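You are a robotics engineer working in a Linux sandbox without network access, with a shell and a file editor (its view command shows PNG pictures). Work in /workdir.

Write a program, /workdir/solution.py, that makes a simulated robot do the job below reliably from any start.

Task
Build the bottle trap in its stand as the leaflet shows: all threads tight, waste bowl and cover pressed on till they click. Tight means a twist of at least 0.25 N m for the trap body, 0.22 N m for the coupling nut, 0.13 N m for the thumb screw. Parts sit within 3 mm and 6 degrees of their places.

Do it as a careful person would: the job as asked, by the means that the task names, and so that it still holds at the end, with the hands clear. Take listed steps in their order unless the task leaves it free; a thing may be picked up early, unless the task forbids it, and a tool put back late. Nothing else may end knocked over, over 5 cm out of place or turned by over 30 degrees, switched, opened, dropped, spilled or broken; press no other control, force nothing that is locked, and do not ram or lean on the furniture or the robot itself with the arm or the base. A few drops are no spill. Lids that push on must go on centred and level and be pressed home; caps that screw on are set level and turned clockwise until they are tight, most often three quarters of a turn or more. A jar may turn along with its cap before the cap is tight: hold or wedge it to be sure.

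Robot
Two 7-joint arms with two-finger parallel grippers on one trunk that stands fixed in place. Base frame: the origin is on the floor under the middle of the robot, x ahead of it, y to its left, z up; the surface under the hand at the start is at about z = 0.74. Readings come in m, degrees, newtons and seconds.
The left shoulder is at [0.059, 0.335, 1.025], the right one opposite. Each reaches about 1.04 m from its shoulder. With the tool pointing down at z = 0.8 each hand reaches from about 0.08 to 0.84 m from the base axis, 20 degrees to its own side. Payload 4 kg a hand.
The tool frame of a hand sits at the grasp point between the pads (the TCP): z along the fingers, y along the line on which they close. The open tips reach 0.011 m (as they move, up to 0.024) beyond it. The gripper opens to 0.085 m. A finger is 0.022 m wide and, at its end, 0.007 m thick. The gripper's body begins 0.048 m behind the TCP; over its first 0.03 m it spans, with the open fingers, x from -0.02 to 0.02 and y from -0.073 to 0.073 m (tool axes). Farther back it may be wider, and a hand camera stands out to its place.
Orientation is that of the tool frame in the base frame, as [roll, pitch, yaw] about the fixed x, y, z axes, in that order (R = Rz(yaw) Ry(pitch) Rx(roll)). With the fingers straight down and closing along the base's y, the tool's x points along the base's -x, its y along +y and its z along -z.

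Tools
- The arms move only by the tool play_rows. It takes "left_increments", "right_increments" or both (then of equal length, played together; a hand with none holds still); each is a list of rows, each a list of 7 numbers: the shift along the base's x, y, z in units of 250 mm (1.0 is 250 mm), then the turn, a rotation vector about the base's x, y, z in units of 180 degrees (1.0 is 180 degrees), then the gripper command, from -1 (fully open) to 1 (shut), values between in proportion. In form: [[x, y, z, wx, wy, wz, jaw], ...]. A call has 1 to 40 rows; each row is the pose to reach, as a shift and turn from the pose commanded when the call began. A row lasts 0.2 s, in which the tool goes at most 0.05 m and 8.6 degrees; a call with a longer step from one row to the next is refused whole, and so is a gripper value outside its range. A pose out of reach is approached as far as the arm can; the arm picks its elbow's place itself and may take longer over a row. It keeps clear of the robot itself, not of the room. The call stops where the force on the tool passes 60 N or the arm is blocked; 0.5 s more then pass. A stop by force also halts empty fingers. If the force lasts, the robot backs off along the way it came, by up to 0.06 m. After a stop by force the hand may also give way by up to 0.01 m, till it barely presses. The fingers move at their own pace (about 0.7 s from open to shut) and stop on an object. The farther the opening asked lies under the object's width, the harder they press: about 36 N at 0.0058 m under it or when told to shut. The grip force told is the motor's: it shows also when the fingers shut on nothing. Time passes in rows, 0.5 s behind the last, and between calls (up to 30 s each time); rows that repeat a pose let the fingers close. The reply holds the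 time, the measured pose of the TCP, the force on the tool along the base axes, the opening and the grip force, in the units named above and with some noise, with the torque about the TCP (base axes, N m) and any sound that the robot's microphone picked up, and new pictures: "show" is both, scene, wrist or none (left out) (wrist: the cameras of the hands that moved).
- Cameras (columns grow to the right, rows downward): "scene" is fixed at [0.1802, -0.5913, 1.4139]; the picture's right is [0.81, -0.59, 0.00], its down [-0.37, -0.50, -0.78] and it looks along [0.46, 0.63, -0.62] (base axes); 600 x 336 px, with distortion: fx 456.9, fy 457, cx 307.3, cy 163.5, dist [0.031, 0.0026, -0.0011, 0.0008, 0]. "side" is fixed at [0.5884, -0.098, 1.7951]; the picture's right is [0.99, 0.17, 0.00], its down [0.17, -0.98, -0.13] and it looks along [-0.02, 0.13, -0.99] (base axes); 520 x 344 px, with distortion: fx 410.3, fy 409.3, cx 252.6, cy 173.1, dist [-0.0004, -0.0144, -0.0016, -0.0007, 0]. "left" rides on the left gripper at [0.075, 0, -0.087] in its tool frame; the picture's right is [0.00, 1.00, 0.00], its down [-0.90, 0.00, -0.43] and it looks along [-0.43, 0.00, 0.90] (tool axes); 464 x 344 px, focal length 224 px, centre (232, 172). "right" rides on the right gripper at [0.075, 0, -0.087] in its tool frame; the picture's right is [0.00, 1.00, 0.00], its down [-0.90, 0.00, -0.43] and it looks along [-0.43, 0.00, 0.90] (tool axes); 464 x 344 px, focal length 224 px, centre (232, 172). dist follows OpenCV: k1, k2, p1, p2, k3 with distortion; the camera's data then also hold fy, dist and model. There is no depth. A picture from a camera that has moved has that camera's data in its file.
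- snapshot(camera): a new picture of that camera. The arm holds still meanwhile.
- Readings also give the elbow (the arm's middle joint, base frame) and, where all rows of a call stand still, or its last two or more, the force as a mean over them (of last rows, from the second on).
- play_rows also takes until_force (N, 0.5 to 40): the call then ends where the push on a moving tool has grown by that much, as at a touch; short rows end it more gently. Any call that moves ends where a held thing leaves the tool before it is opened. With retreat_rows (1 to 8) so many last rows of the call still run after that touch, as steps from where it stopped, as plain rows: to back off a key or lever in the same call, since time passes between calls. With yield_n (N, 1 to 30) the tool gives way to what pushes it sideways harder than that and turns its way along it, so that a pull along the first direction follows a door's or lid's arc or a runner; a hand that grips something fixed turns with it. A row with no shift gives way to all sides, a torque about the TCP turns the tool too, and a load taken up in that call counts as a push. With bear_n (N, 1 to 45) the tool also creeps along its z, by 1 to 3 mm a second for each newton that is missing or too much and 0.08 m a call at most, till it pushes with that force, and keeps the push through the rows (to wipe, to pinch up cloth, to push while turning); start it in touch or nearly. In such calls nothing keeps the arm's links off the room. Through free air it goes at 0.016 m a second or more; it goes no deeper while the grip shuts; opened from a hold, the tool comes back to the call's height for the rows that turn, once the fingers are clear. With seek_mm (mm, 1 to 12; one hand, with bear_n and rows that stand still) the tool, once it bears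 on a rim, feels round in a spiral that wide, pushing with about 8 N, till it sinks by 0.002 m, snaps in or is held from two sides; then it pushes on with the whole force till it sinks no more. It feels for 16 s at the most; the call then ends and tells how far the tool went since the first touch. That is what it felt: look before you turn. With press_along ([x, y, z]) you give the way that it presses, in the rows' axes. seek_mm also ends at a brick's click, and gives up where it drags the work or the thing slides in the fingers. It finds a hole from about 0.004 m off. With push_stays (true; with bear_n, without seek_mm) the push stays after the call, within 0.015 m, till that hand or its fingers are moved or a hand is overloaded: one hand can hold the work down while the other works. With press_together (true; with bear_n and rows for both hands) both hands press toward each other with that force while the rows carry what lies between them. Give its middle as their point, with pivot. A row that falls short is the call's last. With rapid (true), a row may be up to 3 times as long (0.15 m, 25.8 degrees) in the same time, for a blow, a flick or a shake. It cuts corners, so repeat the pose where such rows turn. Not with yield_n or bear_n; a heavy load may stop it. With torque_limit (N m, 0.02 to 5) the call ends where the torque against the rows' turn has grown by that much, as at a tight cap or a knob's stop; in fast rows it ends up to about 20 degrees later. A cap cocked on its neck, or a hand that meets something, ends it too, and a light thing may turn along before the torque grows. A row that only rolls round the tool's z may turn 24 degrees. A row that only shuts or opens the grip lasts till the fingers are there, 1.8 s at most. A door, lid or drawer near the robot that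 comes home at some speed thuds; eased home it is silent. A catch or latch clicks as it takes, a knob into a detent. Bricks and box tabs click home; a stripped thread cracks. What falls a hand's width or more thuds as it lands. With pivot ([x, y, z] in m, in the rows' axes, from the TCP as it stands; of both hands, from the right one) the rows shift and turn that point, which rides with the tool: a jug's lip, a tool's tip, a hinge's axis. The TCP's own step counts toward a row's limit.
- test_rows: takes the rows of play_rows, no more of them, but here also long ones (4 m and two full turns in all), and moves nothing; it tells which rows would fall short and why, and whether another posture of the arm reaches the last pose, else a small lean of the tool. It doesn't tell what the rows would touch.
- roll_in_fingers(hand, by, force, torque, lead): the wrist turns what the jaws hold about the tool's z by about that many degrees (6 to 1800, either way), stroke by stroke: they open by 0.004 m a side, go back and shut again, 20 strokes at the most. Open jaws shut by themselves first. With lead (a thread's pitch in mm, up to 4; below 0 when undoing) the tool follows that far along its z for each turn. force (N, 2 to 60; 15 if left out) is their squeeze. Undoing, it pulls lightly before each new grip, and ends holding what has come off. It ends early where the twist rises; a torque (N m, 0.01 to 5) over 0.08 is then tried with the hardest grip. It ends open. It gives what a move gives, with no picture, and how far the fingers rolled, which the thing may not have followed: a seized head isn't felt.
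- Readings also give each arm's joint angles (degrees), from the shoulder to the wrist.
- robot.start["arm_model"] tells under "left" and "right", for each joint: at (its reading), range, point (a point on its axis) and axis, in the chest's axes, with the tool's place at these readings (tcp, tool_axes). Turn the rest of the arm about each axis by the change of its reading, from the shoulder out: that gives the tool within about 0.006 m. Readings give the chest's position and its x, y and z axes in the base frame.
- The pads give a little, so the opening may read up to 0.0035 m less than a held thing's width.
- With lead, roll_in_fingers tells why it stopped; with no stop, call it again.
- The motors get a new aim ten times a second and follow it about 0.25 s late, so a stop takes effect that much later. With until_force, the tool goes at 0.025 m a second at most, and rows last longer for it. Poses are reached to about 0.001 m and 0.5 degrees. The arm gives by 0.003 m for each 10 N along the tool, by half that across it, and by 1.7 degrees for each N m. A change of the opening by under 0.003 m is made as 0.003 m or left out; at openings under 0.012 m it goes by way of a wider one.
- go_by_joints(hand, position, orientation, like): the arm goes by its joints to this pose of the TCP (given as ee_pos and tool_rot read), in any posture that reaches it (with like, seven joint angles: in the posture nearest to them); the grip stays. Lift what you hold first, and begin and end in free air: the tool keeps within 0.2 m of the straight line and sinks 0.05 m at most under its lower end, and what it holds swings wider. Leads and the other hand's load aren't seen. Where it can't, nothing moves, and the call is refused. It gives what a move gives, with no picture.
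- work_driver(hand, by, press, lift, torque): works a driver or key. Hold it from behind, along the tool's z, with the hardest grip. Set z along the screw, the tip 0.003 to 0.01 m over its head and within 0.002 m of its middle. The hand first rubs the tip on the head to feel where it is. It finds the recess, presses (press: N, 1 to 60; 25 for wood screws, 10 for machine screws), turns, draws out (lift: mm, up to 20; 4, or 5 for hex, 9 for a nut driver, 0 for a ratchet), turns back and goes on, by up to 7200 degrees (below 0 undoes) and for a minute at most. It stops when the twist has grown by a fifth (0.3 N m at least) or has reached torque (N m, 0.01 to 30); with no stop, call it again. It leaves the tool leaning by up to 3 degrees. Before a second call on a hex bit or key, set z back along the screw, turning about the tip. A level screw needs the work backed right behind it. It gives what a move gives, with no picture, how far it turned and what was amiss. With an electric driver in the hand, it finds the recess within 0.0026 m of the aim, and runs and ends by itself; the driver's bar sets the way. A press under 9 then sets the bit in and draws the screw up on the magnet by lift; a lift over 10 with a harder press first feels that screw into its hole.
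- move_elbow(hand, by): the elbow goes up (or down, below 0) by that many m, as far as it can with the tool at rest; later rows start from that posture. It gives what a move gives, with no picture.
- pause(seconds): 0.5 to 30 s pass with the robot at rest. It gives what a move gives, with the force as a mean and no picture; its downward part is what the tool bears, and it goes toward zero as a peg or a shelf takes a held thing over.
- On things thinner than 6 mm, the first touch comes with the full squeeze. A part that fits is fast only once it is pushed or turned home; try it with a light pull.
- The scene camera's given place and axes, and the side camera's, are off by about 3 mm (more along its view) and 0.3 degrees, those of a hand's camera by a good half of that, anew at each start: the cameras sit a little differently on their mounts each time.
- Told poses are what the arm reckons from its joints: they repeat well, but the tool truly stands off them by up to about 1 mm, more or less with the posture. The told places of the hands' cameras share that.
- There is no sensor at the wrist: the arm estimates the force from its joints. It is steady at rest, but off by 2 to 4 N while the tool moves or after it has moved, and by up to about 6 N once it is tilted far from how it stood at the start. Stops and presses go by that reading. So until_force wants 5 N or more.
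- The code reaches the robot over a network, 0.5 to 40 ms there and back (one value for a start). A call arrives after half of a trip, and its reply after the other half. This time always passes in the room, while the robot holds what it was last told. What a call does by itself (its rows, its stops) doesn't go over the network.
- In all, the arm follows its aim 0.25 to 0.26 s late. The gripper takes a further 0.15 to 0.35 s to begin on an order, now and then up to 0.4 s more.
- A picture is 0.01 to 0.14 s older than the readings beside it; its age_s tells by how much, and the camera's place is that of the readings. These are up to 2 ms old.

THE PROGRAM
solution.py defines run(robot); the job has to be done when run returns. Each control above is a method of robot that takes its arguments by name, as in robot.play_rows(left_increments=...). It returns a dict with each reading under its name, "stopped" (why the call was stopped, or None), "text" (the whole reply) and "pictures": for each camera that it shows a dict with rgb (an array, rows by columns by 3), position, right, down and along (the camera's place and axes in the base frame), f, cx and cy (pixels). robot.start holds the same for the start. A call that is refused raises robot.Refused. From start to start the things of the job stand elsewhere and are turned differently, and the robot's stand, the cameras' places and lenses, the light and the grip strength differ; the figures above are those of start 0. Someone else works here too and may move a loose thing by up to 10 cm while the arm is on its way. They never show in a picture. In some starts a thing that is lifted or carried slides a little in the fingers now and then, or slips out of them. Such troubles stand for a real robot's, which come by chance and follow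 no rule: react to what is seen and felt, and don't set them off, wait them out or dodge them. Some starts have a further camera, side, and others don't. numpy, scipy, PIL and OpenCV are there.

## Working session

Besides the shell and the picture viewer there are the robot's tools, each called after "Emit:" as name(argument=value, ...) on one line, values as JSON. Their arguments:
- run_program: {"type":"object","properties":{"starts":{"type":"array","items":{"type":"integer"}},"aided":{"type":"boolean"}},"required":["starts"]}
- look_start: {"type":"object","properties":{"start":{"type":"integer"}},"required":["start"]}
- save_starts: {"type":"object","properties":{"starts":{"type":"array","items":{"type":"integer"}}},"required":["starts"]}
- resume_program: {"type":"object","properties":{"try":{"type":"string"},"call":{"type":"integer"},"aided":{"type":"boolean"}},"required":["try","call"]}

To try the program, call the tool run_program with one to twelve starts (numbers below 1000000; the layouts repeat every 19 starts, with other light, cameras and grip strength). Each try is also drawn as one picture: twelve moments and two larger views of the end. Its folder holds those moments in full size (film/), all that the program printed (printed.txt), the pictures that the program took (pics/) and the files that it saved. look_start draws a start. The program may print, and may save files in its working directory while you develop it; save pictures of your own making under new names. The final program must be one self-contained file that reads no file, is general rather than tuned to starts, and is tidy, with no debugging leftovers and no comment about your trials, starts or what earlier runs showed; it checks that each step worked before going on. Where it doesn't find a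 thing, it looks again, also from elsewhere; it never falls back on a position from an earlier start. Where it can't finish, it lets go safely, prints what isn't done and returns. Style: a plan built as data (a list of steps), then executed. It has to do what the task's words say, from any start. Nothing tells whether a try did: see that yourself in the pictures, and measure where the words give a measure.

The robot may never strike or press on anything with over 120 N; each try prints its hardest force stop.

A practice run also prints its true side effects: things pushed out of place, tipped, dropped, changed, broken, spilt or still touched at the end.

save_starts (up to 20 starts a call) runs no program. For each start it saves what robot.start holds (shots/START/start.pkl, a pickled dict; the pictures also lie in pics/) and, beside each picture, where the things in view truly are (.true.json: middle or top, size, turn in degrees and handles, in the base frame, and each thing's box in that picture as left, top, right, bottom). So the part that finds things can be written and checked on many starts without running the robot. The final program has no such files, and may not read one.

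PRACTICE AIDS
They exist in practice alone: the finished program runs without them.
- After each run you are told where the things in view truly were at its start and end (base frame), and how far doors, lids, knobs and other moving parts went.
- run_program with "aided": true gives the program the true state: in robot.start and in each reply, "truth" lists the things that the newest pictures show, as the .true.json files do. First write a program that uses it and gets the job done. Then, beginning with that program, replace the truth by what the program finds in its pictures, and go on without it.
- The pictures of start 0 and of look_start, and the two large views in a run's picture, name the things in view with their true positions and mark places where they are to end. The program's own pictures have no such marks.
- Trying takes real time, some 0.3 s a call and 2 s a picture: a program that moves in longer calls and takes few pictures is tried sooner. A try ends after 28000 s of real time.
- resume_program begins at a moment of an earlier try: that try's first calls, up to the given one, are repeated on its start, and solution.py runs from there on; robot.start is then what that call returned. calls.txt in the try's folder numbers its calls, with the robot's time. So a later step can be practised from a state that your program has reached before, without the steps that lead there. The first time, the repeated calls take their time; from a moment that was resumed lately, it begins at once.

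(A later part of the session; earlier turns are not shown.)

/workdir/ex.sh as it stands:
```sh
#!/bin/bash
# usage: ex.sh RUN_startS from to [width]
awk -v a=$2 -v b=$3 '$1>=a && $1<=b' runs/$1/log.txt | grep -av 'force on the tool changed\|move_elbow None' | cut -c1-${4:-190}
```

Emit:
run_program(starts=[78,79,80,81,82,84,85,86,87,88], aided=true)

```text
start 78: the program ran to its end; ended at 1915 s after 1393 calls; force stops 0; side effects: none; picture: runs/065_start78/film.png
truly, at the start (base frame, m): trap cup middle [0.461, 0.181, 0.785], turned -90.0 degrees; hair sieve middle [0.551, 0.181, 0.78], turned -90.0 degrees; cup seal middle [0.641, 0.181, 0.765], turned -90.0 degrees; dip pipe middle [0.623, 0.267, 0.819], turned -53.0 degrees; pipe washer middle [0.461, 0.271, 0.766], turned -90.0 degrees; slip ring middle [0.461, 0.356, 0.765], turned -90.0 degrees; waste gasket middle [0.551, -0.079, 0.765], turned -90.0 degrees; fibre washer middle [0.641, -0.079, 0.765], turned -90.0 degrees; waste strainer middle [0.456, -0.228, 0.765], turned 28.0 degrees; trap body middle [0.637, 0.352, 0.781], turned -2.0 degrees; coupling nut middle [0.543, 0.391, 0.77], turned -122.0 degrees; waste bowl middle [0.461, -0.079, 0.78], turned -90.0 degrees; thumb screw middle [0.477, 0.039, 0.765], turned 21.0 degrees; waste cover middle [0.667, -0.196, 0.765], turned 148.0 degrees; trap stand middle [0.586, 0.051, 0.773], turned -90.0 degrees; trap parts board middle [0.546, 0.051, 0.759], turned -90.0 degrees
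truly, at the end (base frame, m): trap cup middle [0.587, 0.051, 0.805], turned -153.0 degrees; hair sieve middle [0.587, 0.051, 0.819], turned -170.0 degrees; cup seal middle [0.587, 0.05, 0.818], turned -106.0 degrees; dip pipe middle [0.587, 0.05, 0.888], turned -156.0 degrees; pipe washer middle [0.587, 0.05, 0.903], turned -136.0 degrees; slip ring middle [0.587, 0.051, 0.909], turned -20.0 degrees; waste gasket middle [0.587, 0.051, 0.976], turned -106.0 degrees; fibre washer middle [0.587, 0.051, 0.981], turned -83.0 degrees; waste strainer middle [0.587, 0.051, 0.976], turned 92.0 degrees; trap body middle [0.588, 0.031, 0.859], turned -88.0 degrees; coupling nut middle [0.587, 0.051, 0.901], turned 133.0 degrees; waste bowl middle [0.587, 0.05, 0.958], turned -136.0 degrees; thumb screw middle [0.587, 0.05, 0.979], turned 146.0 degrees; waste cover middle [0.587, 0.05, 0.999], turned -138.0 degrees; brown mailer left front ear middle [0.419, -0.511, 0.741], turned to -0.0 degrees (shut 90.0, open 0.0); cup divider middle [0.593, 0.684, 0.806], turned -90.0 degrees
truly, parts that move: brown mailer left front ear turns from 90 (shut) to 0 (open) degrees: -0 at the start, -0 to -0 on the way, -0 at the end; brown mailer left wall top turns from 90 (shut) to 0 (open) degrees: 0 at the start, 0 to 0 on the way, 0 at the end; brown mailer left outer wall turns from 90 (shut) to 0 (open) degrees: -0 at the start, -0 to -0 on the way, -0 at the end; brown mailer left inner wall turns from 90 (shut) to 0 (open) degrees: 0 at the start, 0 to 0 on the way, 0 at the end
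The bottle trap is built.

start 79: the program ran to its end; ended at 2360 s after 1646 calls; force stops 0; side effects: none; picture: runs/065_start79/film.png
truly, at the start (base frame, m): trap cup middle [0.511, 0.081, 0.785], turned -90.0 degrees; hair sieve middle [0.586, 0.11, 0.78], turned -15.0 degrees; cup seal middle [0.691, 0.081, 0.765], turned -90.0 degrees; dip pipe middle [0.601, 0.171, 0.819], turned -90.0 degrees; pipe washer middle [0.511, 0.171, 0.766], turned -90.0 degrees; slip ring middle [0.511, 0.256, 0.765], turned -90.0 degrees; waste gasket middle [0.601, -0.179, 0.765], turned -90.0 degrees; fibre washer middle [0.691, -0.179, 0.765], turned -90.0 degrees; waste strainer middle [0.526, -0.265, 0.765], turned -136.0 degrees; trap body middle [0.679, 0.189, 0.781], turned -93.0 degrees; coupling nut middle [0.686, 0.299, 0.77], turned -109.0 degrees; waste bowl middle [0.685, -0.343, 0.78], turned 93.0 degrees; thumb screw middle [0.53, -0.153, 0.765], turned -88.0 degrees; waste cover middle [0.537, -0.365, 0.765], turned -23.0 degrees; trap stand middle [0.636, -0.049, 0.773], turned -90.0 degrees; trap parts board middle [0.596, -0.049, 0.759], turned -90.0 degrees
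truly, at the end (base frame, m): trap cup middle [0.638, -0.049, 0.805], turned -33.0 degrees; hair sieve middle [0.638, -0.048, 0.819], turned 109.0 degrees; cup seal middle [0.637, -0.048, 0.818], turned -123.0 degrees; dip pipe middle [0.637, -0.048, 0.888], turned -157.0 degrees; pipe washer middle [0.637, -0.049, 0.903], turned -83.0 degrees; slip ring middle [0.637, -0.048, 0.909], turned -136.0 degrees; waste gasket middle [0.637, -0.048, 0.976], turned 168.0 degrees; fibre washer middle [0.637, -0.048, 0.981], turned -95.0 degrees; waste strainer middle [0.637, -0.049, 0.976], turned -85.0 degrees; trap body middle [0.638, -0.069, 0.859], turned -89.0 degrees; coupling nut middle [0.637, -0.049, 0.901], turned 157.0 degrees; waste bowl middle [0.637, -0.048, 0.958], turned -179.0 degrees; thumb screw middle [0.637, -0.048, 0.979], turned -6.0 degrees; waste cover middle [0.637, -0.048, 0.999], turned 67.0 degrees; brown mailer left front ear middle [0.47, -0.611, 0.741], turned to -0.0 degrees (shut 90.0, open 0.0); brown mailer left inner wall middle [0.559, -0.533, 0.741], turned to 0.0 degrees (shut 90.0, open 0.0)
truly, parts that move: brown mailer left inner wall turns from 90 (shut) to 0 (open) degrees: 0 at the start, 0 to 0 on the way, 0 at the end; brown mailer left front ear turns from 90 (shut) to 0 (open) degrees: -0 at the start, -0 to -0 on the way, -0 at the end; brown mailer left wall top turns from 90 (shut) to 0 (open) degrees: 0 at the start, 0 to 0 on the way, 0 at the end
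The bottle trap is built.

start 80: the program ran to its end; ended at 2197 s after 1513 calls; force stops 0; side effects: none; picture: runs/065_start80/film.png
truly, at the start (base frame, m): trap cup middle [0.511, 0.081, 0.785], turned -90.0 degrees; hair sieve middle [0.601, 0.081, 0.78], turned -90.0 degrees; cup seal middle [0.691, 0.081, 0.765], turned -90.0 degrees; dip pipe middle [0.601, 0.171, 0.819], turned -90.0 degrees; pipe washer middle [0.511, 0.171, 0.766], turned -90.0 degrees; slip ring middle [0.511, 0.256, 0.765], turned -90.0 degrees; waste gasket middle [0.601, -0.179, 0.765], turned -90.0 degrees; fibre washer middle [0.691, -0.179, 0.765], turned -90.0 degrees; waste strainer middle [0.68, -0.364, 0.765], turned 157.0 degrees; trap body middle [0.693, 0.241, 0.781], turned 77.0 degrees; coupling nut middle [0.595, 0.3, 0.77], turned -111.0 degrees; waste bowl middle [0.704, -0.263, 0.78], turned -169.0 degrees; thumb screw middle [0.64, -0.25, 0.765], turned 5.0 degrees; waste cover middle [0.51, -0.073, 0.765], turned 152.0 degrees; trap parts board middle [0.596, -0.049, 0.759], turned -90.0 degrees; trap stand middle [0.636, -0.049, 0.773], turned -90.0 degrees
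truly, at the end (base frame, m): trap cup middle [0.637, -0.048, 0.805], turned -32.0 degrees; hair sieve middle [0.637, -0.048, 0.819], turned -38.0 degrees; cup seal middle [0.636, -0.048, 0.818], turned -119.0 degrees; dip pipe middle [0.637, -0.048, 0.888], turned -153.0 degrees; pipe washer middle [0.636, -0.048, 0.903], turned 34.0 degrees; slip ring middle [0.636, -0.048, 0.909], turned -131.0 degrees; waste gasket middle [0.637, -0.048, 0.976], turned -100.0 degrees; fibre washer middle [0.637, -0.048, 0.981], turned -100.0 degrees; waste strainer middle [0.636, -0.048, 0.976], turned -138.0 degrees; trap body middle [0.638, -0.068, 0.859], turned -87.0 degrees; coupling nut middle [0.637, -0.048, 0.901], turned 167.0 degrees; waste bowl middle [0.637, -0.048, 0.958], turned -78.0 degrees; thumb screw middle [0.637, -0.048, 0.979], turned 139.0 degrees; waste cover middle [0.637, -0.048, 0.999], turned -76.0 degrees; brown mailer left front ear middle [0.469, -0.611, 0.741], turned to -0.0 degrees (shut 90.0, open 0.0); cup divider middle [0.643, 0.584, 0.806], turned -90.0 degrees
truly, parts that move: brown mailer left inner wall turns from 90 (shut) to 0 (open) degrees: 0 at the start, 0 to 0 on the way, 0 at the end; brown mailer left front ear turns from 90 (shut) to 0 (open) degrees: -0 at the start, -0 to -0 on the way, -0 at the end
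The bottle trap is built.

start 81: the program ran to its end; ended at 1303 s after 886 calls; force stops 0; side effects: none; picture: runs/065_start81/film.png
truly, at the start (base frame, m): trap cup middle [0.51, -0.166, 0.785], turned 88.0 degrees; hair sieve middle [0.71, 0.284, 0.78], turned -87.0 degrees; cup seal middle [0.691, 0.081, 0.765], turned -90.0 degrees; dip pipe middle [0.625, 0.203, 0.819], turned -100.0 degrees; pipe washer middle [0.511, 0.171, 0.766], turned -90.0 degrees; slip ring middle [0.511, 0.256, 0.765], turned -90.0 degrees; waste gasket middle [0.601, -0.179, 0.765], turned -90.0 degrees; fibre washer middle [0.691, -0.179, 0.765], turned -90.0 degrees; waste strainer middle [0.511, -0.269, 0.765], turned -90.0 degrees; trap body middle [0.748, 0.163, 0.775], turned -180.0 degrees; coupling nut middle [0.523, 0.08, 0.77], turned 165.0 degrees; waste bowl middle [0.507, -0.086, 0.78], turned -82.0 degrees; thumb screw middle [0.561, -0.326, 0.765], turned -47.0 degrees; waste cover middle [0.688, -0.307, 0.765], turned -170.0 degrees; fudge box middle [0.646, -0.462, 0.749], turned -3.0 degrees; brown mailer left inner wall middle [0.558, -0.533, 0.741], turned to 0.0 degrees (shut 90.0, open 0.0)
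truly, at the end (base frame, m): trap cup middle [0.636, -0.049, 0.805], turned -153.0 degrees; hair sieve middle [0.636, -0.048, 0.819], turned 166.0 degrees; cup seal middle [0.636, -0.049, 0.818], turned -125.0 degrees; dip pipe middle [0.569, 0.203, 0.819], turned 49.0 degrees; pipe washer middle [0.511, 0.171, 0.766], turned -90.0 degrees; slip ring middle [0.511, 0.256, 0.765], turned -90.0 degrees; waste gasket middle [0.601, -0.179, 0.765], turned -90.0 degrees; fibre washer middle [0.691, -0.179, 0.765], turned -90.0 degrees; waste strainer middle [0.511, -0.269, 0.765], turned -90.0 degrees; trap body middle [0.638, -0.069, 0.859], turned -86.0 degrees; coupling nut middle [0.523, 0.08, 0.77], turned 165.0 degrees; waste bowl middle [0.507, -0.086, 0.78], turned -83.0 degrees; thumb screw middle [0.561, -0.326, 0.765], turned -47.0 degrees; waste cover middle [0.688, -0.307, 0.765], turned -170.0 degrees; brown mailer left front ear middle [0.469, -0.611, 0.741], turned to -0.0 degrees (shut 90.0, open 0.0); brown mailer left inner wall middle [0.558, -0.533, 0.741], turned to 0.0 degrees (shut 90.0, open 0.0)
truly, parts that move: brown mailer left inner wall turns from 90 (shut) to 0 (open) degrees: 0 at the start, 0 to 0 on the way, 0 at the end; brown mailer left front ear turns from 90 (shut) to 0 (open) degrees: -0 at the start, -0 to -0 on the way, -0 at the end
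Stopped: the left hand did not arrive (it fell short). Not done: place the dip pipe, place the pipe washer, place the slip ring, place the coupling nut, screw the coupling nut, place the waste bowl, press the waste bowl, place the waste gasket, place the fibre washer, place the waste strainer, place the thumb screw, wring the thumb screw, place the waste cover, press the waste cover

start 82: the program ran to its end; ended at 2332 s after 1655 calls; force stops 0; side effects: none; picture: runs/065_start82/film.png
truly, at the start (base frame, m): trap cup middle [0.47, 0.108, 0.785], turned -178.0 degrees; hair sieve middle [0.485, 0.178, 0.78], turned -89.0 degrees; cup seal middle [0.641, 0.181, 0.765], turned -90.0 degrees; dip pipe middle [0.551, 0.271, 0.819], turned -90.0 degrees; pipe washer middle [0.461, 0.271, 0.766], turned -90.0 degrees; slip ring middle [0.461, 0.356, 0.765], turned -90.0 degrees; waste gasket middle [0.551, -0.079, 0.765], turned -90.0 degrees; fibre washer middle [0.641, -0.079, 0.765], turned -90.0 degrees; waste strainer middle [0.453, -0.262, 0.765], turned 142.0 degrees; trap body middle [0.678, 0.332, 0.78], turned -40.0 degrees; coupling nut middle [0.545, 0.341, 0.77], turned -105.0 degrees; waste bowl middle [0.461, -0.079, 0.78], turned -90.0 degrees; thumb screw middle [0.483, -0.022, 0.765], turned 23.0 degrees; waste cover middle [0.652, -0.206, 0.765], turned -125.0 degrees; cup divider middle [0.593, 0.684, 0.806], turned -90.0 degrees; trap stand middle [0.586, 0.051, 0.773], turned -90.0 degrees
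truly, at the end (base frame, m): trap cup middle [0.587, 0.05, 0.805], turned 147.0 degrees; hair sieve middle [0.587, 0.051, 0.819], turned -13.0 degrees; cup seal middle [0.586, 0.05, 0.818], turned -107.0 degrees; dip pipe middle [0.587, 0.05, 0.888], turned 179.0 degrees; pipe washer middle [0.587, 0.049, 0.903], turned 179.0 degrees; slip ring middle [0.587, 0.05, 0.909], turned -128.0 degrees; waste gasket middle [0.587, 0.049, 0.976], turned -112.0 degrees; fibre washer middle [0.587, 0.049, 0.981], turned -89.0 degrees; waste strainer middle [0.587, 0.05, 0.976], turned -160.0 degrees; trap body middle [0.588, 0.03, 0.859], turned -87.0 degrees; coupling nut middle [0.587, 0.05, 0.901], turned 178.0 degrees; waste bowl middle [0.587, 0.05, 0.958], turned -137.0 degrees; thumb screw middle [0.587, 0.05, 0.979], turned 107.0 degrees; waste cover middle [0.587, 0.05, 0.999], turned -51.0 degrees; brown mailer left front ear middle [0.419, -0.511, 0.741], turned to -0.0 degrees (shut 90.0, open 0.0); brown mailer left outer wall middle [0.508, -0.502, 0.741], turned to -0.0 degrees (shut 90.0, open 0.0)
truly, parts that move: brown mailer left front ear turns from 90 (shut) to 0 (open) degrees: -0 at the start, -0 to -0 on the way, -0 at the end; brown mailer left wall top turns from 90 (shut) to 0 (open) degrees: 0 at the start, 0 to 0 on the way, 0 at the end; brown mailer front wall turns from 90 (shut) to 0 (open) degrees: 0 at the start, 0 to 0 on the way, 0 at the end; brown mailer left inner wall turns from 90 (shut) to 0 (open) degrees: 0 at the start, 0 to 0 on the way, 0 at the end; brown mailer left outer wall turns from 90 (shut) to 0 (open) degrees: -0 at the start, -0 to -0 on the way, -0 at the end
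The bottle trap is built.

start 84: the program ran to its end; ended at 2088 s after 1513 calls; force stops 0; side effects: none; picture: runs/065_start84/film.png
truly, at the start (base frame, m): trap cup middle [0.557, -0.099, 0.785], turned -154.0 degrees; hair sieve middle [0.666, 0.048, 0.78], turned 123.0 degrees; cup seal middle [0.741, 0.031, 0.765], turned -90.0 degrees; dip pipe middle [0.621, 0.14, 0.819], turned -90.0 degrees; pipe washer middle [0.561, 0.121, 0.766], turned -90.0 degrees; slip ring middle [0.561, 0.206, 0.765], turned -90.0 degrees; waste gasket middle [0.651, -0.229, 0.765], turned -90.0 degrees; fibre washer middle [0.741, -0.229, 0.765], turned -90.0 degrees; waste strainer middle [0.599, -0.383, 0.765], turned -127.0 degrees; trap body middle [0.734, 0.189, 0.781], turned -107.0 degrees; coupling nut middle [0.651, 0.206, 0.77], turned -90.0 degrees; waste bowl middle [0.561, -0.229, 0.78], turned -90.0 degrees; thumb screw middle [0.704, -0.317, 0.765], turned 70.0 degrees; waste cover middle [0.778, -0.372, 0.765], turned -140.0 degrees; trap parts board middle [0.646, -0.099, 0.759], turned -90.0 degrees; trap stand middle [0.686, -0.099, 0.773], turned -90.0 degrees
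truly, at the end (base frame, m): trap cup middle [0.687, -0.098, 0.805], turned -92.0 degrees; hair sieve middle [0.687, -0.097, 0.819], turned 150.0 degrees; cup seal middle [0.687, -0.097, 0.818], turned -109.0 degrees; dip pipe middle [0.687, -0.097, 0.888], turned -61.0 degrees; pipe washer middle [0.687, -0.097, 0.903], turned -83.0 degrees; slip ring middle [0.687, -0.097, 0.909], turned -60.0 degrees; waste gasket middle [0.687, -0.097, 0.976], turned -110.0 degrees; fibre washer middle [0.687, -0.097, 0.981], turned -110.0 degrees; waste strainer middle [0.686, -0.097, 0.976], turned -74.0 degrees; trap body middle [0.688, -0.118, 0.859], turned -89.0 degrees; coupling nut middle [0.687, -0.098, 0.901], turned -74.0 degrees; waste bowl middle [0.687, -0.097, 0.958], turned -31.0 degrees; thumb screw middle [0.687, -0.097, 0.979], turned 62.0 degrees; waste cover middle [0.687, -0.097, 0.999], turned 117.0 degrees; brown mailer left front ear middle [0.52, -0.661, 0.741], turned to -0.0 degrees (shut 90.0, open 0.0); cup divider middle [0.693, 0.534, 0.806], turned -90.0 degrees
truly, parts that move: brown mailer left inner wall turns from 90 (shut) to 0 (open) degrees: 0 at the start, 0 to 0 on the way, 0 at the end; brown mailer left front ear turns from 90 (shut) to 0 (open) degrees: -0 at the start, -0 to -0 on the way, -0 at the end
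The bottle trap is built.

start 85: the program ran to its end; ended at 1818 s after 1350 calls; force stops 0; side effects: none; picture: runs/065_start85/film.png
truly, at the start (base frame, m): trap cup middle [0.461, 0.131, 0.785], turned -90.0 degrees; hair sieve middle [0.454, 0.034, 0.78], turned -23.0 degrees; cup seal middle [0.641, 0.131, 0.765], turned -90.0 degrees; dip pipe middle [0.63, 0.334, 0.819], turned 134.0 degrees; pipe washer middle [0.461, 0.221, 0.766], turned -90.0 degrees; slip ring middle [0.461, 0.306, 0.765], turned -90.0 degrees; waste gasket middle [0.551, -0.129, 0.765], turned -90.0 degrees; fibre washer middle [0.641, -0.129, 0.765], turned -90.0 degrees; waste strainer middle [0.477, -0.217, 0.765], turned 134.0 degrees; trap body middle [0.641, 0.241, 0.794], turned 90.0 degrees; coupling nut middle [0.551, 0.306, 0.77], turned -90.0 degrees; waste bowl middle [0.459, -0.087, 0.78], turned -21.0 degrees; thumb screw middle [0.586, -0.302, 0.765], turned -118.0 degrees; waste cover middle [0.652, -0.279, 0.765], turned 11.0 degrees; trap stand middle [0.586, 0.001, 0.773], turned -90.0 degrees; trap parts board middle [0.546, 0.001, 0.759], turned -90.0 degrees
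truly, at the end (base frame, m): trap cup middle [0.586, 0.001, 0.805], turned -151.0 degrees; hair sieve middle [0.586, 0.0, 0.819], turned -82.0 degrees; cup seal middle [0.586, 0.0, 0.818], turned -106.0 degrees; dip pipe middle [0.586, 0.001, 0.888], turned 42.0 degrees; pipe washer middle [0.586, 0.001, 0.903], turned -114.0 degrees; slip ring middle [0.586, 0.001, 0.909], turned 117.0 degrees; waste gasket middle [0.587, 0.001, 0.976], turned -93.0 degrees; fibre washer middle [0.587, 0.001, 0.981], turned -93.0 degrees; waste strainer middle [0.586, 0.001, 0.976], turned -164.0 degrees; trap body middle [0.587, -0.019, 0.859], turned -87.0 degrees; coupling nut middle [0.587, 0.001, 0.901], turned 77.0 degrees; waste bowl middle [0.586, 0.001, 0.958], turned 39.0 degrees; thumb screw middle [0.586, 0.001, 0.979], turned -109.0 degrees; waste cover middle [0.586, 0.001, 0.999], turned 101.0 degrees; brown mailer left front ear middle [0.42, -0.561, 0.741], turned to -0.0 degrees (shut 90.0, open 0.0); brown mailer left outer wall middle [0.509, -0.552, 0.741], turned to -0.0 degrees (shut 90.0, open 0.0)
truly, parts that move: brown mailer left inner wall turns from 90 (shut) to 0 (open) degrees: 0 at the start, 0 to 0 on the way, 0 at the end; brown mailer left wall top turns from 90 (shut) to 0 (open) degrees: 0 at the start, 0 to 0 on the way, 0 at the end; brown mailer left front ear turns from 90 (shut) to 0 (open) degrees: -0 at the start, -0 to -0 on the way, -0 at the end; brown mailer left outer wall turns from 90 (shut) to 0 (open) degrees: -0 at the start, -0 to -0 on the way, -0 at the end
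The bottle trap is built.

start 86: the program ran to its end; ended at 2376 s after 1673 calls; force stops 0; side effects: none; picture: runs/065_start86/film.png
truly, at the start (base frame, m): trap cup middle [0.517, 0.127, 0.785], turned -2.0 degrees; hair sieve middle [0.601, 0.181, 0.78], turned -90.0 degrees; cup seal middle [0.691, 0.181, 0.765], turned -90.0 degrees; dip pipe middle [0.601, 0.271, 0.819], turned -90.0 degrees; pipe washer middle [0.511, 0.271, 0.766], turned -90.0 degrees; slip ring middle [0.511, 0.356, 0.765], turned -90.0 degrees; waste gasket middle [0.601, -0.079, 0.765], turned -90.0 degrees; fibre washer middle [0.691, -0.079, 0.765], turned -90.0 degrees; waste strainer middle [0.505, -0.223, 0.765], turned 92.0 degrees; trap body middle [0.715, 0.309, 0.781], turned 63.0 degrees; coupling nut middle [0.577, 0.384, 0.77], turned 5.0 degrees; waste bowl middle [0.511, -0.079, 0.78], turned -90.0 degrees; thumb screw middle [0.606, -0.271, 0.765], turned 38.0 degrees; waste cover middle [0.723, -0.255, 0.765], turned 38.0 degrees; fudge box middle [0.646, -0.362, 0.749], turned -3.0 degrees; brown mailer left inner wall middle [0.559, -0.433, 0.741], turned to 0.0 degrees (shut 90.0, open 0.0)
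truly, at the end (base frame, m): trap cup middle [0.637, 0.051, 0.805], turned -152.0 degrees; hair sieve middle [0.637, 0.05, 0.819], turned -148.0 degrees; cup seal middle [0.636, 0.05, 0.818], turned 120.0 degrees; dip pipe middle [0.637, 0.05, 0.888], turned -27.0 degrees; pipe washer middle [0.637, 0.05, 0.903], turned -139.0 degrees; slip ring middle [0.636, 0.05, 0.909], turned 112.0 degrees; waste gasket middle [0.636, 0.05, 0.976], turned -19.0 degrees; fibre washer middle [0.636, 0.05, 0.981], turned -109.0 degrees; waste strainer middle [0.636, 0.05, 0.976], turned 74.0 degrees; trap body middle [0.637, 0.03, 0.859], turned -91.0 degrees; coupling nut middle [0.637, 0.051, 0.901], turned -100.0 degrees; waste bowl middle [0.637, 0.05, 0.958], turned -166.0 degrees; thumb screw middle [0.637, 0.05, 0.979], turned 107.0 degrees; waste cover middle [0.637, 0.05, 0.999], turned 99.0 degrees; brown mailer left front ear middle [0.47, -0.511, 0.741], turned to -0.0 degrees (shut 90.0, open 0.0); brown mailer front wall middle [0.469, -0.627, 0.741], turned to 0.0 degrees (shut 90.0, open 0.0)
truly, parts that move: brown mailer left inner wall turns from 90 (shut) to 0 (open) degrees: 0 at the start, 0 to 0 on the way, 0 at the end; brown mailer left front ear turns from 90 (shut) to 0 (open) degrees: -0 at the start, -0 to -0 on the way, -0 at the end; brown mailer left wall top turns from 90 (shut) to 0 (open) degrees: 0 at the start, 0 to 0 on the way, 0 at the end; brown mailer front wall turns from 90 (shut) to 0 (open) degrees: 0 at the start, 0 to 0 on the way, 0 at the end; brown mailer left outer wall turns from 90 (shut) to 0 (open) degrees: -0 at the start, -0 to -0 on the way, -0 at the end
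The bottle trap is built.

start 87: the program ran to its end; ended at 1852 s after 1194 calls; force stops 0; side effects: none; picture: runs/065_start87/film.png
truly, at the start (base frame, m): trap cup middle [0.511, 0.081, 0.785], turned -90.0 degrees; hair sieve middle [0.513, -0.009, 0.78], turned 91.0 degrees; cup seal middle [0.691, 0.081, 0.765], turned -90.0 degrees; dip pipe middle [0.719, 0.259, 0.819], turned -106.0 degrees; pipe washer middle [0.511, 0.171, 0.766], turned -90.0 degrees; slip ring middle [0.511, 0.256, 0.765], turned -90.0 degrees; waste gasket middle [0.601, -0.179, 0.765], turned -90.0 degrees; fibre washer middle [0.691, -0.179, 0.765], turned -90.0 degrees; waste strainer middle [0.514, -0.335, 0.765], turned -65.0 degrees; trap body middle [0.695, 0.187, 0.781], turned 175.0 degrees; coupling nut middle [0.587, 0.249, 0.77], turned -57.0 degrees; waste bowl middle [0.696, -0.363, 0.78], turned -54.0 degrees; thumb screw middle [0.637, -0.235, 0.765], turned 30.0 degrees; waste cover middle [0.691, -0.269, 0.765], turned -90.0 degrees; trap stand middle [0.636, -0.049, 0.773], turned -90.0 degrees; trap parts board middle [0.596, -0.049, 0.759], turned -90.0 degrees
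truly, at the end (base frame, m): trap cup middle [0.637, -0.048, 0.805], turned -32.0 degrees; hair sieve middle [0.637, -0.048, 0.819], turned 138.0 degrees; cup seal middle [0.637, -0.048, 0.818], turned -104.0 degrees; dip pipe middle [0.636, -0.049, 0.888], turned 175.0 degrees; pipe washer middle [0.636, -0.049, 0.903], turned -97.0 degrees; slip ring middle [0.636, -0.049, 0.909], turned -80.0 degrees; waste gasket middle [0.633, -0.058, 0.98], turned -90.0 degrees; fibre washer middle [0.691, -0.179, 0.765], turned -90.0 degrees; waste strainer middle [0.514, -0.335, 0.765], turned -65.0 degrees; trap body middle [0.638, -0.068, 0.859], turned -88.0 degrees; coupling nut middle [0.637, -0.048, 0.901], turned -134.0 degrees; waste bowl middle [0.636, -0.049, 0.958], turned 35.0 degrees; thumb screw middle [0.639, -0.237, 0.765], turned -49.0 degrees; waste cover middle [0.691, -0.269, 0.765], turned -90.0 degrees; brown mailer left front ear middle [0.47, -0.611, 0.741], turned to -0.0 degrees (shut 90.0, open 0.0); cup divider middle [0.643, 0.584, 0.806], turned -90.0 degrees
truly, parts that move: brown mailer left inner wall turns from 90 (shut) to 0 (open) degrees: 0 at the start, 0 to 0 on the way, 0 at the end; brown mailer left front ear turns from 90 (shut) to 0 (open) degrees: -0 at the start, -0 to -0 on the way, -0 at the end
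Stopped: not to be seen: waste gasket. Not done: place the waste gasket, place the fibre washer, place the waste strainer, place the thumb screw, wring the thumb screw, place the waste cover, press the waste cover

start 88: the program ran to its end; ended at 1706 s after 1189 calls; force stops 0; side effects: none; picture: runs/065_start88/film.png
truly, at the start (base frame, m): trap cup middle [0.462, 0.019, 0.785], turned -7.0 degrees; hair sieve middle [0.544, 0.178, 0.78], turned 141.0 degrees; cup seal middle [0.641, 0.131, 0.765], turned -90.0 degrees; dip pipe middle [0.546, 0.275, 0.819], turned 95.0 degrees; pipe washer middle [0.461, 0.221, 0.766], turned -90.0 degrees; slip ring middle [0.461, 0.306, 0.765], turned -90.0 degrees; waste gasket middle [0.551, -0.129, 0.765], turned -90.0 degrees; fibre washer middle [0.641, -0.129, 0.765], turned -90.0 degrees; waste strainer middle [0.459, -0.14, 0.765], turned -69.0 degrees; trap body middle [0.641, 0.241, 0.794], turned 90.0 degrees; coupling nut middle [0.577, 0.351, 0.77], turned 151.0 degrees; waste bowl middle [0.555, -0.309, 0.78], turned -48.0 degrees; thumb screw middle [0.461, -0.277, 0.765], turned -174.0 degrees; waste cover middle [0.676, -0.279, 0.765], turned -78.0 degrees; trap stand middle [0.586, 0.001, 0.773], turned -90.0 degrees; trap parts board middle [0.546, 0.001, 0.759], turned -90.0 degrees
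truly, at the end (base frame, m): trap cup middle [0.586, 0.001, 0.805], turned -33.0 degrees; hair sieve middle [0.586, 0.001, 0.819], turned 82.0 degrees; cup seal middle [0.586, 0.0, 0.818], turned -125.0 degrees; dip pipe middle [0.586, 0.001, 0.888], turned 2.0 degrees; pipe washer middle [0.586, 0.001, 0.903], turned -129.0 degrees; waste gasket middle [0.613, -0.122, 0.769], turned 100.0 degrees; fibre washer middle [0.638, -0.126, 0.765], turned -93.0 degrees; waste strainer middle [0.436, -0.212, 0.765], turned -68.0 degrees; trap body middle [0.588, -0.019, 0.859], turned -85.0 degrees; coupling nut middle [0.586, 0.001, 0.901], turned 48.0 degrees; waste bowl middle [0.586, 0.001, 0.958], turned 12.0 degrees; thumb screw middle [0.461, -0.274, 0.765], turned 97.0 degrees; waste cover middle [0.629, -0.324, 0.765], turned -78.0 degrees; cup divider middle [0.593, 0.634, 0.806], turned -90.0 degrees; brown mailer left front ear middle [0.419, -0.561, 0.741], turned to -0.0 degrees (shut 90.0, open 0.0); brown mailer left outer wall middle [0.508, -0.552, 0.741], turned to -0.0 degrees (shut 90.0, open 0.0)
truly, parts that move: brown mailer left inner wall turns from 90 (shut) to 0 (open) degrees: 0 at the start, 0 to 0 on the way, 0 at the end; brown mailer left wall top turns from 90 (shut) to 0 (open) degrees: 0 at the start, 0 to 0 on the way, 0 at the end; brown mailer left front ear turns from 90 (shut) to 0 (open) degrees: -0 at the start, -0 to -0 on the way, -0 at the end; brown mailer left outer wall turns from 90 (shut) to 0 (open) degrees: -0 at the start, -0 to -0 on the way, -0 at the end
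Stopped: no hand can get at the waste gasket. Not done: place the waste gasket, place the fibre washer, place the waste strainer, place the thumb screw, wring the thumb screw, place the waste cover, press the waste cover
```

```bash
cd /workdir; cat sm.sh; for s in 81 87 88; do N=45 W=170 ./sm.sh 065_start$s; done
```

```text
#!/bin/bash
# usage: sm.sh RUN[_startS] : troubles of each start
for d in runs/$1*; do echo "== $d: $(tail -1 $d/calls.txt | cut -d' ' -f1,2) | $(tail -1 $d/printed.txt | cut -c1-60)"; grep -a '####\|relocate\|Traceback\|search:\|examine:' $d/log.txt | grep -av 'recover.*(the held thing left the tool)' | sed -E 's/^ *([0-9]+) +[0-9.]+ +/\1 /; s/recover #### //; s/Trouble|the (left|right) hand did not arrive|stopped in row [0-9]+|; the commanded pose.*|[()]|'"'"'//g; s/ +/ /g' | cut -c1-${W:-135} | head -${N:-40}; done
== runs/065_start81: 886 1302.9 | Stopped: the left hand did not arrive (it fell short). Not d
68 search: [trap cup, [ 532.1 -205.3 756.5] yaw 58.2 tilt 0.3, TRUE [ 532. -204.] yaw 89.0 tilt 0 z [0.756, 0.814]]
68 moved: trap cup
138 #### DROP hair sieve foot [709.6 283.8 787.2] from tower 343
139 the hair sieve has left the fingers
157 examine: False 0.01/0.77 ABSENT TRUE [709. 282.] yaw -90.0 tilt 0 z [0.756, 0.805]
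175 search: [hair sieve, [709.5 282.2 756.3] yaw 1.2 tilt 0.0, TRUE [709. 282.] yaw -90.0 tilt 0 z [0.756, 0.805]]
251 #### DROP cup seal foot [634.8 -48.1 846.1] from tower 1
252 the cup seal has left the fingers
269 examine: False 0.36/0.58 [634.6 -50.6 828.8] yaw -30.7 tilt 20.3 TRUE [635. -50.] yaw -120.0 tilt 20 z [0.815, 0.846]
291 examine: True 0.67/0.58 [635.2 -50.4 816.1] yaw -30.0 tilt 0.0 TRUE [636. -49.] yaw -122.0 tilt 0 z [0.816, 0.821]
291 relocate trap body, {upright: True}
317 #### DROP trap body foot [656.8 -16.1 938.8] from tower 41
318 the trap body has left the fingers
337 examine: False 0.12/0.79 ABSENT TRUE [759. -75.] yaw 125.0 tilt 180 z [0.74, 0.816]
349 search: [trap body, [770.2 -93.1 816.4] yaw 124.7 tilt 179.9, TRUE [759. -75.] yaw 125.0 tilt 180 z [0.74, 0.816]]
349 turn_over #### trap body
349 relocate trap body, {}
395 search: [trap body, [ 505.1 -201. 832.4] yaw 63.7 tilt 179.9, TRUE [ 515. -181.] yaw 64.0 tilt 180 z [0.756, 0.832]]
395 turn_over #### trap body
452 it fell short
457 it fell short
460 it fell short
463 it fell short
619 it fell short
656 it fell short
693 it fell short
730 it fell short
767 it fell short
804 it fell short
836 it fell short
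== runs/065_start87: 1194 1852.0 | Stopped: not to be seen: waste gasket. Not done: place the w
165 #### DROP cup seal foot [635.9 -47.3 846.8] from tower 0
166 the cup seal has left the fingers
186 examine: False 0.45/0.51 [634.8 -48.4 828.8] yaw -16.7 tilt 20.9 TRUE [635. -49.] yaw -101.0 tilt 21 z [0.814, 0.847]
214 examine: False 0.69/0.51 [635.4 -47.9 823.2] yaw -15.2 tilt 10.0 TRUE [636. -48.] yaw -102.0 tilt 10 z [0.815, 0.834]
214 Misplacedthe cup seal does not sit right
245 examine: True 0.70/0.51 [635.3 -48.3 816.2] yaw -14.8 tilt 0.0 TRUE [636. -49.] yaw -102.0 tilt 0 z [0.816, 0.821]
245 relocate trap body, {upright: True}
245 relocate trap body, {}
292 search: [trap body, [537. 101.1 787.8] yaw -65.8 tilt 91.1, TRUE [509. 66.] yaw -66.0 tilt 90 z [0.741, 0.821]]
292 relocate trap body, {upright: True}
339 search: [trap body, [533.4 69. 756.2] yaw -179.8 tilt 0.0, TRUE [533. 68.] yaw -180.0 tilt 0 z [0.756, 0.832]]
575 examine: False 0.83/0.59 [635.1 -48.7 941.9] yaw -0.6 tilt 10.1 TRUE [636. -49.] yaw -91.0 tilt 11 z [0.937, 0.952]
575 Misplacedthe pipe washer does not sit right
604 examine: True 0.81/0.59 [635.7 -48.7 899.8] yaw -0.3 tilt 0.0 TRUE [636. -49.] yaw -92.0 tilt 0 z [0.9, 0.907]
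633 #### DROP slip ring foot [635.5 -48. 969.5] from tower 0
634 the slip ring has left the fingers
651 examine: False 0.08/0.64 ABSENT TRUE [641. 75.] yaw 104.0 tilt 169 z [0.754, 0.77]
664 search: [slip ring, [639.8 75.7 763.2] yaw 0.0 tilt 0.1, TRUE [641. 75.] yaw 104.0 tilt 169 z [0.754, 0.77]]
687 the fingers missed the slip ring
706 examine: False 0.05/0.64 ABSENT TRUE [632. 80.] yaw 105.0 tilt 180 z [0.756, 0.761]
721 search: [slip ring, [632.3 81.1 756.2] yaw 0.0 tilt 0.0, TRUE [632. 80.] yaw 105.0 tilt 180 z [0.756, 0.761]]
773 examine: True 0.73/0.64 [636.2 -48. 906.8] yaw 179.8 tilt 0.0 TRUE [636. -50.] yaw -74.0 tilt 180 z [0.907, 0.912]
826 examine: True 0.56/0.88 [635.8 -48. 892.8] yaw -60.0 tilt 0.0 TRUE [636. -49.] yaw -118.0 tilt 0 z [0.893, 0.922]
1011 #### DROP waste gasket foot [635.3 -48.3 999.5] from tower 0
1012 the waste gasket has left the fingers
1030 examine: False 0.29/0.73 ABSENT TRUE [633. -58.] yaw -90.0 tilt 24 z [0.962, 0.998]
1103 Lostnot to be seen: waste gasket
1118 examine: False 0.30/0.73 ABSENT TRUE [633. -58.] yaw -90.0 tilt 24 z [0.962, 0.998]
== runs/065_start88: 1189 1706.2 | Stopped: no hand can get at the waste gasket. Not done: plac
74 #### DROP trap cup foot [586.6 0.4 798.4] from tower 1
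75 the trap cup has left the fingers
95 examine: True 0.58/0.77 [586.4 0.9 775.7] yaw 59.8 tilt 0.0 TRUE [586. 1.] yaw -29.0 tilt 0 z [0.776, 0.834]
159 #### DROP cup seal foot [586.8 0.3 852.6] from tower 0
160 the cup seal has left the fingers
180 examine: False 0.46/0.54 [585.7 0.2 828.1] yaw -32.1 tilt 21.8 TRUE [584. 0.] yaw -120.0 tilt 22 z [0.812, 0.847]
206 examine: True 0.62/0.54 [586.5 0.4 816.1] yaw -30.0 tilt 0.0 TRUE [586. 0.] yaw -123.0 tilt 0 z [0.816, 0.821]
395 #### DROP pipe washer foot [587.4 56.1 969.5] from tower 55
396 the pipe washer has left the fingers
414 examine: False 0.05/0.61 ABSENT TRUE [568. 61.] yaw -160.0 tilt 0 z [0.776, 0.783]
427 search: [pipe washer, [568.8 61.3 775.7] yaw -0.0 tilt 0.0, TRUE [568. 61.] yaw -160.0 tilt 0 z [0.776, 0.783]]
487 examine: False 0.74/0.61 [586.3 0.4 948. ] yaw 30.9 tilt 20.3 TRUE [586. 2.] yaw -124.0 tilt 21 z [0.939, 0.96]
487 Misplacedthe pipe washer does not sit right
518 examine: True 0.81/0.61 [585.9 1.1 899.7] yaw 29.9 tilt 0.0 TRUE [585. 1.] yaw -124.0 tilt 0 z [0.9, 0.907]
570 examine: True 0.77/0.65 [586.9 0.6 906.7] yaw -30.1 tilt 0.0 TRUE [586. 0.] yaw -121.0 tilt 0 z [0.907, 0.912]
570 relocate coupling nut, {upright: True}
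570 relocate coupling nut, {}
583 search: [coupling nut, [578.1 351.1 756.4] yaw -2.0 tilt 0.1, TRUE [577. 351.] yaw 151.0 tilt 0 z [0.756, 0.785]]
754 search: [waste bowl, [ 573.7 -258.3 756.4] yaw -0.1 tilt 0.1, TRUE [ 573. -257.] yaw -48.0 tilt 0 z [0.756, 0.804]]
754 moved: waste bowl
845 #### DROP waste gasket foot [ 585.7 -55.9 1001.4] from tower 55
846 the waste gasket has left the fingers
863 examine: False 0.00/0.77 ABSENT TRUE [ 626. -133.] yaw 104.0 tilt 11 z [0.76, 0.777]
876 search: [waste gasket, [ 625.8 -134.6 766.6] yaw 2.2 tilt 11.1, TRUE [ 626. -133.] yaw 104.0 tilt 11 z [0.76, 0.777]]
900 the waste gasket has left the fingers
919 examine: False 0.01/0.77 ABSENT TRUE [ 618. -128.] yaw 105.0 tilt 17 z [0.754, 0.78]
932 search: [waste gasket, [ 618.2 -129.1 767. ] yaw 2.6 tilt 16.4, TRUE [ 618. -128.] yaw 105.0 tilt 17 z [0.754, 0.78]]
958 the fingers missed the waste gasket
976 examine: False 0.03/0.77 ABSENT TRUE [ 613. -122.] yaw 100.0 tilt 6 z [0.762, 0.775]
990 search: [waste gasket, [ 613.1 -123. 763.3] yaw 0.0 tilt 0.0, TRUE [ 613. -122.] yaw 100.0 tilt 6 z [0.762, 0.775]]
990 relocate waste gasket, {}
1003 search: [waste gasket, [ 613.3 -123. 763.3] yaw 0.0 tilt 0.0, TRUE [ 613. -122.] yaw 100.0 tilt 6 z [0.762, 0.775]]
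1003 shove #### waste gasket
1003 shove: #### False
1003 relocate fibre washer, {}
1003 relocate waste strainer, {}
1047 search: [waste strainer, [ 435.9 -213.7 756.3] yaw 0.0 tilt 0.0, TRUE [ 436. -212.] yaw -68.0 tilt 0 z [0.756, 0.775]]
1047 relocate waste gasket, {}
1061 search: [waste gasket, [ 613.2 -123. 763.3] yaw 0.0 tilt 0.0, TRUE [ 613. -122.] yaw 100.0 tilt 6 z [0.762, 0.775]]
1061 shove #### waste gasket
1061 shove: #### False
1061 relocate fibre washer, {}
1061 relocate waste cover, {}
1109 search: [waste cover, [ 628.7 -324.6 756.3] yaw 0.0 tilt 0.0, TRUE [ 629. -324.] yaw -78.0 tilt 0 z [0.756, 0.775]]
1109 relocate waste gasket, {}
```

```bash
cd /workdir && ./ex.sh 065_start81 395 665 330 | head -70
```

```text
 395  618.7      search: [('trap body', '[ 505.1 -201.   832.4] yaw 63.7 tilt 179.9', 'TRUE [ 515. -181.] yaw 64.0 tilt 180 z [0.756, 0.832]')]
 395  618.7    turn_over #### trap body
 395  618.7      pick trap body right pitch 180 w 59 cost 2.9 posture [ 0.48 44.33  3.16] -> [ 0.48 44.33  3.16]
 399  642.1        confirm: 0.67/0.79 [ 505.2 -201.   832.4] yaw 64.6 tilt 179.9 TRUE [ 515. -181.] yaw 64.0 tilt 180 z [0.756, 0.832]
 402  644.3        confirm: 0.59/0.79 [ 505.1 -201.1  832.5] yaw 64.5 tilt 179.9 TRUE [ 515. -181.] yaw 64.0 tilt 180 z [0.756, 0.832]
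 418  658.2        grip: r [ 505.2 -201.5  831.8] F[0.8 0.9 1.8] T[-0.12  0.22 -0.05] w 59.3 g 30
 424  669.5      check_held: in hand [-0.6 -0.1 -0.9] axis [-0.11  0.03 57.3 ] | [ 470.3  -21.7 1100. ] yaw 179.9 tilt 89.9 TRUE [455.  18.] yaw -180.0 tilt 90 z [1.058, 1.168]
 437  687.8      grip: l [ 470.6   67.7 1100.5] F[2.2 0.1 2.8] T[ 0.59 -0.03 -0.24] w 41.7 g 29
 441  695.2      put_away trap body
 446  702.3        check_held: in hand [ 0.1  1.6 88.3] axis [ -0.07  -0.09 -57.3 ] | [587.2 256.1 904.5] yaw 179.8 tilt 0.3 TRUE [588. 256.] yaw -180.0 tilt 1 z [0.905, 0.982]
 448  707.1        feel: False l [589.2 258.6 843.2] F[0.8 0.4 4.5] T[-0.07  0.43  0.37] w 41.7 g 30 goal [589.1 258.7 840.4] foot 754.9
 448  707.1        let_go  part [588.3 257.4 754.9] yaw 179.8 tilt 0.1
 451  710.0      search ['trap body']
 452  711.8        SHORT l [587.5 258.1 930.3] F[0.8 0.9 1.8] T[-0.08  0.1   0.13] w 51.9 g 0 near 3 16 [589.1 258.4 930.2] gap [1.59 1.12] posture [ 0.58 66.26 46.76] last [588.1 257.6 966.3] [  0.59  71.81 135.  ] q [ -20.9   82.1 -116.6   77.2  -92.3 -117.5  175.3] elbow [0.44 0.49 1.09] z [ 0. -0. -1.] []
 452  711.8  recover #### Trouble('the left hand did not arrive (it fell short)')
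 456  718.1  place ==== trap body
 456  718.1    pick trap body left pitch 3 w 42 cost 5.8 posture [ 0.54 50.93 54.93] -> [  0.72  91.52 -82.2 ]
 457  721.2      SHORT l [563.3 299.8 949.3] F[-0.3  0.7  1.8] T[0.07 0.07 0.12] w 51.9 g 0 near 7 10 [556.5 314.1 957.7] gap [17.98  2.04] posture [ 0.55 64.97 52.49] last [588.1 257.7 924.6] [ 0.56 62.49 54.23] q [ -28.6   81.2 -119.7   83.9  -96.3 -117.4  175.4] elbow [0.42 0.54 1.1 ] z [ 0.03 -0.04 -1.  ] []
 457  721.2  recover #### Trouble('the left hand did not arrive (it fell short)')
 460  726.3    SHORT l [ 437.9  522.8 1079.9] F[ 3.3  1.4 -0.4] T[-0.06  0.62  0.02] w 51.9 g 0 near 6 8 [ 446.7  510.  1072.4] gap [17.23  2.73] posture [ 0.55 81.1  52.94] last [ 430.  540. 1090.] [ 0.56 84.25 52.94] q [ -65.2   60.3 -117.    81.3 -119.  -117.2  175. ] elbow [0.2  0.67 1.24] z [ 0.01 -0.   -1.  ] []
 460  726.3  recover #### Trouble('the left hand did not arrive (it fell short)')
 463  729.1    SHORT l [ 433.6  530.5 1083.8] F[2.2 1.5 0.9] T[-0.01  0.24  0.05] w 51.9 g 0 near 0 1 [ 430.  540. 1090.] gap [11.92  1.08] posture [ 0.56 84.25 52.36] last [ 430.  540. 1090.] [ 0.56 84.25 52.36] q [ -66.1   59.9 -117.    80.7 -119.  -117.7  175.1] elbow [0.19 0.67 1.24] z [ 0.01  0.   -1.  ] []
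 463  729.1  recover #### Trouble('the left hand did not arrive (it fell short)')
 465  731.1  place ==== trap body
 465  731.1    pick trap body left pitch 3 w 42 cost 5.8 posture [ 0.56 58.58 20.32] -> [   0.72   89.7  -109.7 ]
 469  737.4      confirm: 0.72/0.79 [589.7 257.2 756.1] yaw 179.5 tilt 0.1 TRUE [590. 257.] yaw 179.0 tilt 0 z [0.756, 0.832]
 472  740.3      confirm: 0.69/0.79 [589.4 257.5 756.1] yaw 179.8 tilt 0.1 TRUE [590. 257.] yaw 179.0 tilt 0 z [0.756, 0.832]
 488  753.6      grip: l [589.3 257.6 844.6] F[1.4 1.8 0.3] T[-0.23  0.3   0.22] w 41.7 g 30
 495  764.8    check_held: in hand [ 3.8 -0.3 88.3] axis [ -3.04   0.04 -57.22] | [ 626.7 -108.4  861.7] yaw -73.1 tilt 3.5 TRUE [ 625. -107.] yaw -73.0 tilt 4 z [0.859, 0.942]
 495  764.8    find_tower: shown 0.55 stand 0.75 yaw 0.1/-90.0 | trap cup 0.55 [635.  -48.7 775.7] yaw -179.7 tilt 0.0 TRUE [636. -49.] yaw -150.0 tilt 0 z [0.776, 0.834]
 503  774.4    feel: False l [635.9 -47.9 915.2] F[1.3 2.9 6.1] T[-0.34  0.47  0.13] w 41.7 g 29 goal [635.4 -47.9 911. ] foot 826.9
 503  774.4    let_go  part [635.4 -49.  826.9] yaw -72.9 tilt 0.2
 508  778.2    inspect: True 0.74 [635.2 -49.4 826.8] yaw -72.8 tilt 0.1 vs [635.  -48.7 826.7] TRUE [635. -50.] yaw -73.0 tilt 0 z [0.827, 0.903]
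 508  778.2  screw ==== trap body
 514  789.3    find_tower: shown 0.57 stand 0.80 yaw 0.1/-90.0 | trap body 0.74 [634.9 -50.6 826.7] yaw -72.9 tilt 0.0 TRUE [635. -50.] yaw -73.0 tilt 0 z [0.827, 0.903]
 524  804.0    stroke: twist 0.00 left 810 r [635.2 -50.5 913.7] F[ 0.2 -0.2  2.2] T[-0.11  0.09  0.17] w 52.3 g 0 yaw -109.2
 537  823.1    stroke: twist 0.00 left 539 r [635.5 -50.1 911.9] F[-0.6  0.5  2.5] T[-0.02 -0.14  0.08] w 52.3 g 0 yaw -109.2
 550  842.2    stroke: twist 0.00 left 269 r [635.7 -50.3 911. ] F[-1.  -1.3  3. ] T[ 0.06 -0.05  0.23] w 52.3 g 0 yaw -108.8
 573  875.7    stroke: twist 0.55 left 0 r [635.3 -50.7 907.7] F[-0.8  0.2  3.1] T[ 0.12 -0.22  0.  ] w 52.3 g 0 yaw -120.0
 585  891.8      ! play_rows stopped in row 3 (right hand): the torque grew by the amount asked; the commanded pose is now the measured one
 591  898.0    stroke: twist 0.50 left 0 r [635.4 -50.2 906.4] F[0.4 0.1 3.2] T[-0.06  0.05  0.14] w 51.9 g 0 yaw 156.4
 592  899.1  place ==== dip pipe
 592  899.1    pick dip pipe left pitch 9 w 32 cost 6.0 posture [ 0.55 48.77  1.96] -> [ 0.69 80.58 44.52]
 600  917.6      confirm: 0.74/0.73 [624.8 202.4 756.3] yaw 0.3 tilt 0.1 TRUE [625. 203.] yaw -100.0 tilt 0 z [0.756, 0.883]
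 603  919.5      confirm: 0.72/0.73 [624.6 202.6 756.3] yaw 0.2 tilt 0.1 TRUE [625. 203.] yaw -100.0 tilt 0 z [0.756, 0.883]
 617  933.6      grip: l [624.  202.8 879. ] F[0.3 0.9 0. ] T[-0.08 -0.06  0.07] w 32.0 g 30
 619  938.2    SHORT l [ 622.1   77.3 1038.2] F[1.  3.4 1.6] T[-0.5   0.25 -0.02] w 32.0 g 30 near 7 12 [ 621.9   78.  1039.6] gap [1.58 0.16] posture [ 0.66 82.33 30.18] last [ 620.6    3.  1037.4] [ 0.69 88.94 47.25] q [   1.8   70.3 -115.7   51.2  -89.7 -114.1  175.1] elbow [0.45 0.33 1.17] z [ 0.08 -0.11 -0.99] []
 619  938.2  recover #### Trouble('the left hand did not arrive (it fell short)')
 621  940.3    put_away dip pipe
 625  946.8      check_held: in hand [-18.8   1.3 121.2] axis [  8.88  -0.07 -56.61] | [567.3 201.6 916.6] yaw -0.2 tilt 0.1 TRUE [568. 202.] yaw -101.0 tilt 1 z [0.916, 1.044]
 627  951.5      feel: True l [567.6 203.8 878.8] F[1.7 1.5 1.1] T[-0.22  0.3   0.17] w 32.0 g 29 goal [568.1 203.9 874.9] foot 756.2
 627  951.5      let_go  part [567.5 202.5 756.2] yaw -0.2 tilt 0.1
 631  959.0  place ==== dip pipe
 631  959.0    pick dip pipe left pitch 9 w 32 cost 5.9 posture [  0.51  45.18 -37.12] -> [ 0.69 80.58 44.52]
 635  965.7      confirm: 0.65/0.73 [568.  203.1 756.2] yaw 0.2 tilt 0.1 TRUE [568. 204.] yaw -101.0 tilt 0 z [0.756, 0.883]
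 638  968.3      confirm: 0.66/0.73 [567.6 203.2 756.2] yaw 0.2 tilt 0.1 TRUE [568. 204.] yaw -101.0 tilt 0 z [0.756, 0.883]
 654  982.5      grip: l [566.5 203.9 879.9] F[1.3 1.1 0.8] T[-0.03  0.45 -0.01] w 32.0 g 30
 656  987.9    SHORT l [ 607.7   47.9 1041. ] F[1.  0.6 0.5] T[0.09 0.24 0.1 ] w 32.0 g 30 near 12 17 [ 608.    49.4 1040.8] gap [1.59 1.04] posture [ 0.67 83.95 28.32] last [ 620.3    3.2 1038.4] [ 0.7  89.11 47.05] q [   5.2   69.4 -114.3   49.4  -91.2 -113.9  175.4] elbow [0.45 0.31 1.18] z [ 0.06 -0.11 -0.99] []
 656  987.9  recover #### Trouble('the left hand did not arrive (it fell short)')
 658  990.0    put_away dip pipe
 662  996.0      check_held: in hand [-17.9   1.1 122.5] axis [  8.79  -0.03 -56.62] | [569.3 201.6 916.2] yaw -29.6 tilt 0.2 TRUE [570. 201.] yaw -131.0 tilt 0 z [0.916, 1.043]
 664 1000.7      feel: True l [567.9 203.7 880. ] F[ 1.1 -0.7  0.5] T[0.17 0.33 0.14] w 32.0 g 30 goal [567.3 204.  876. ] foot 756.2
 664 1000.7      let_go  part [568.9 202.3 756.2] yaw -29.6 tilt 0.1
```

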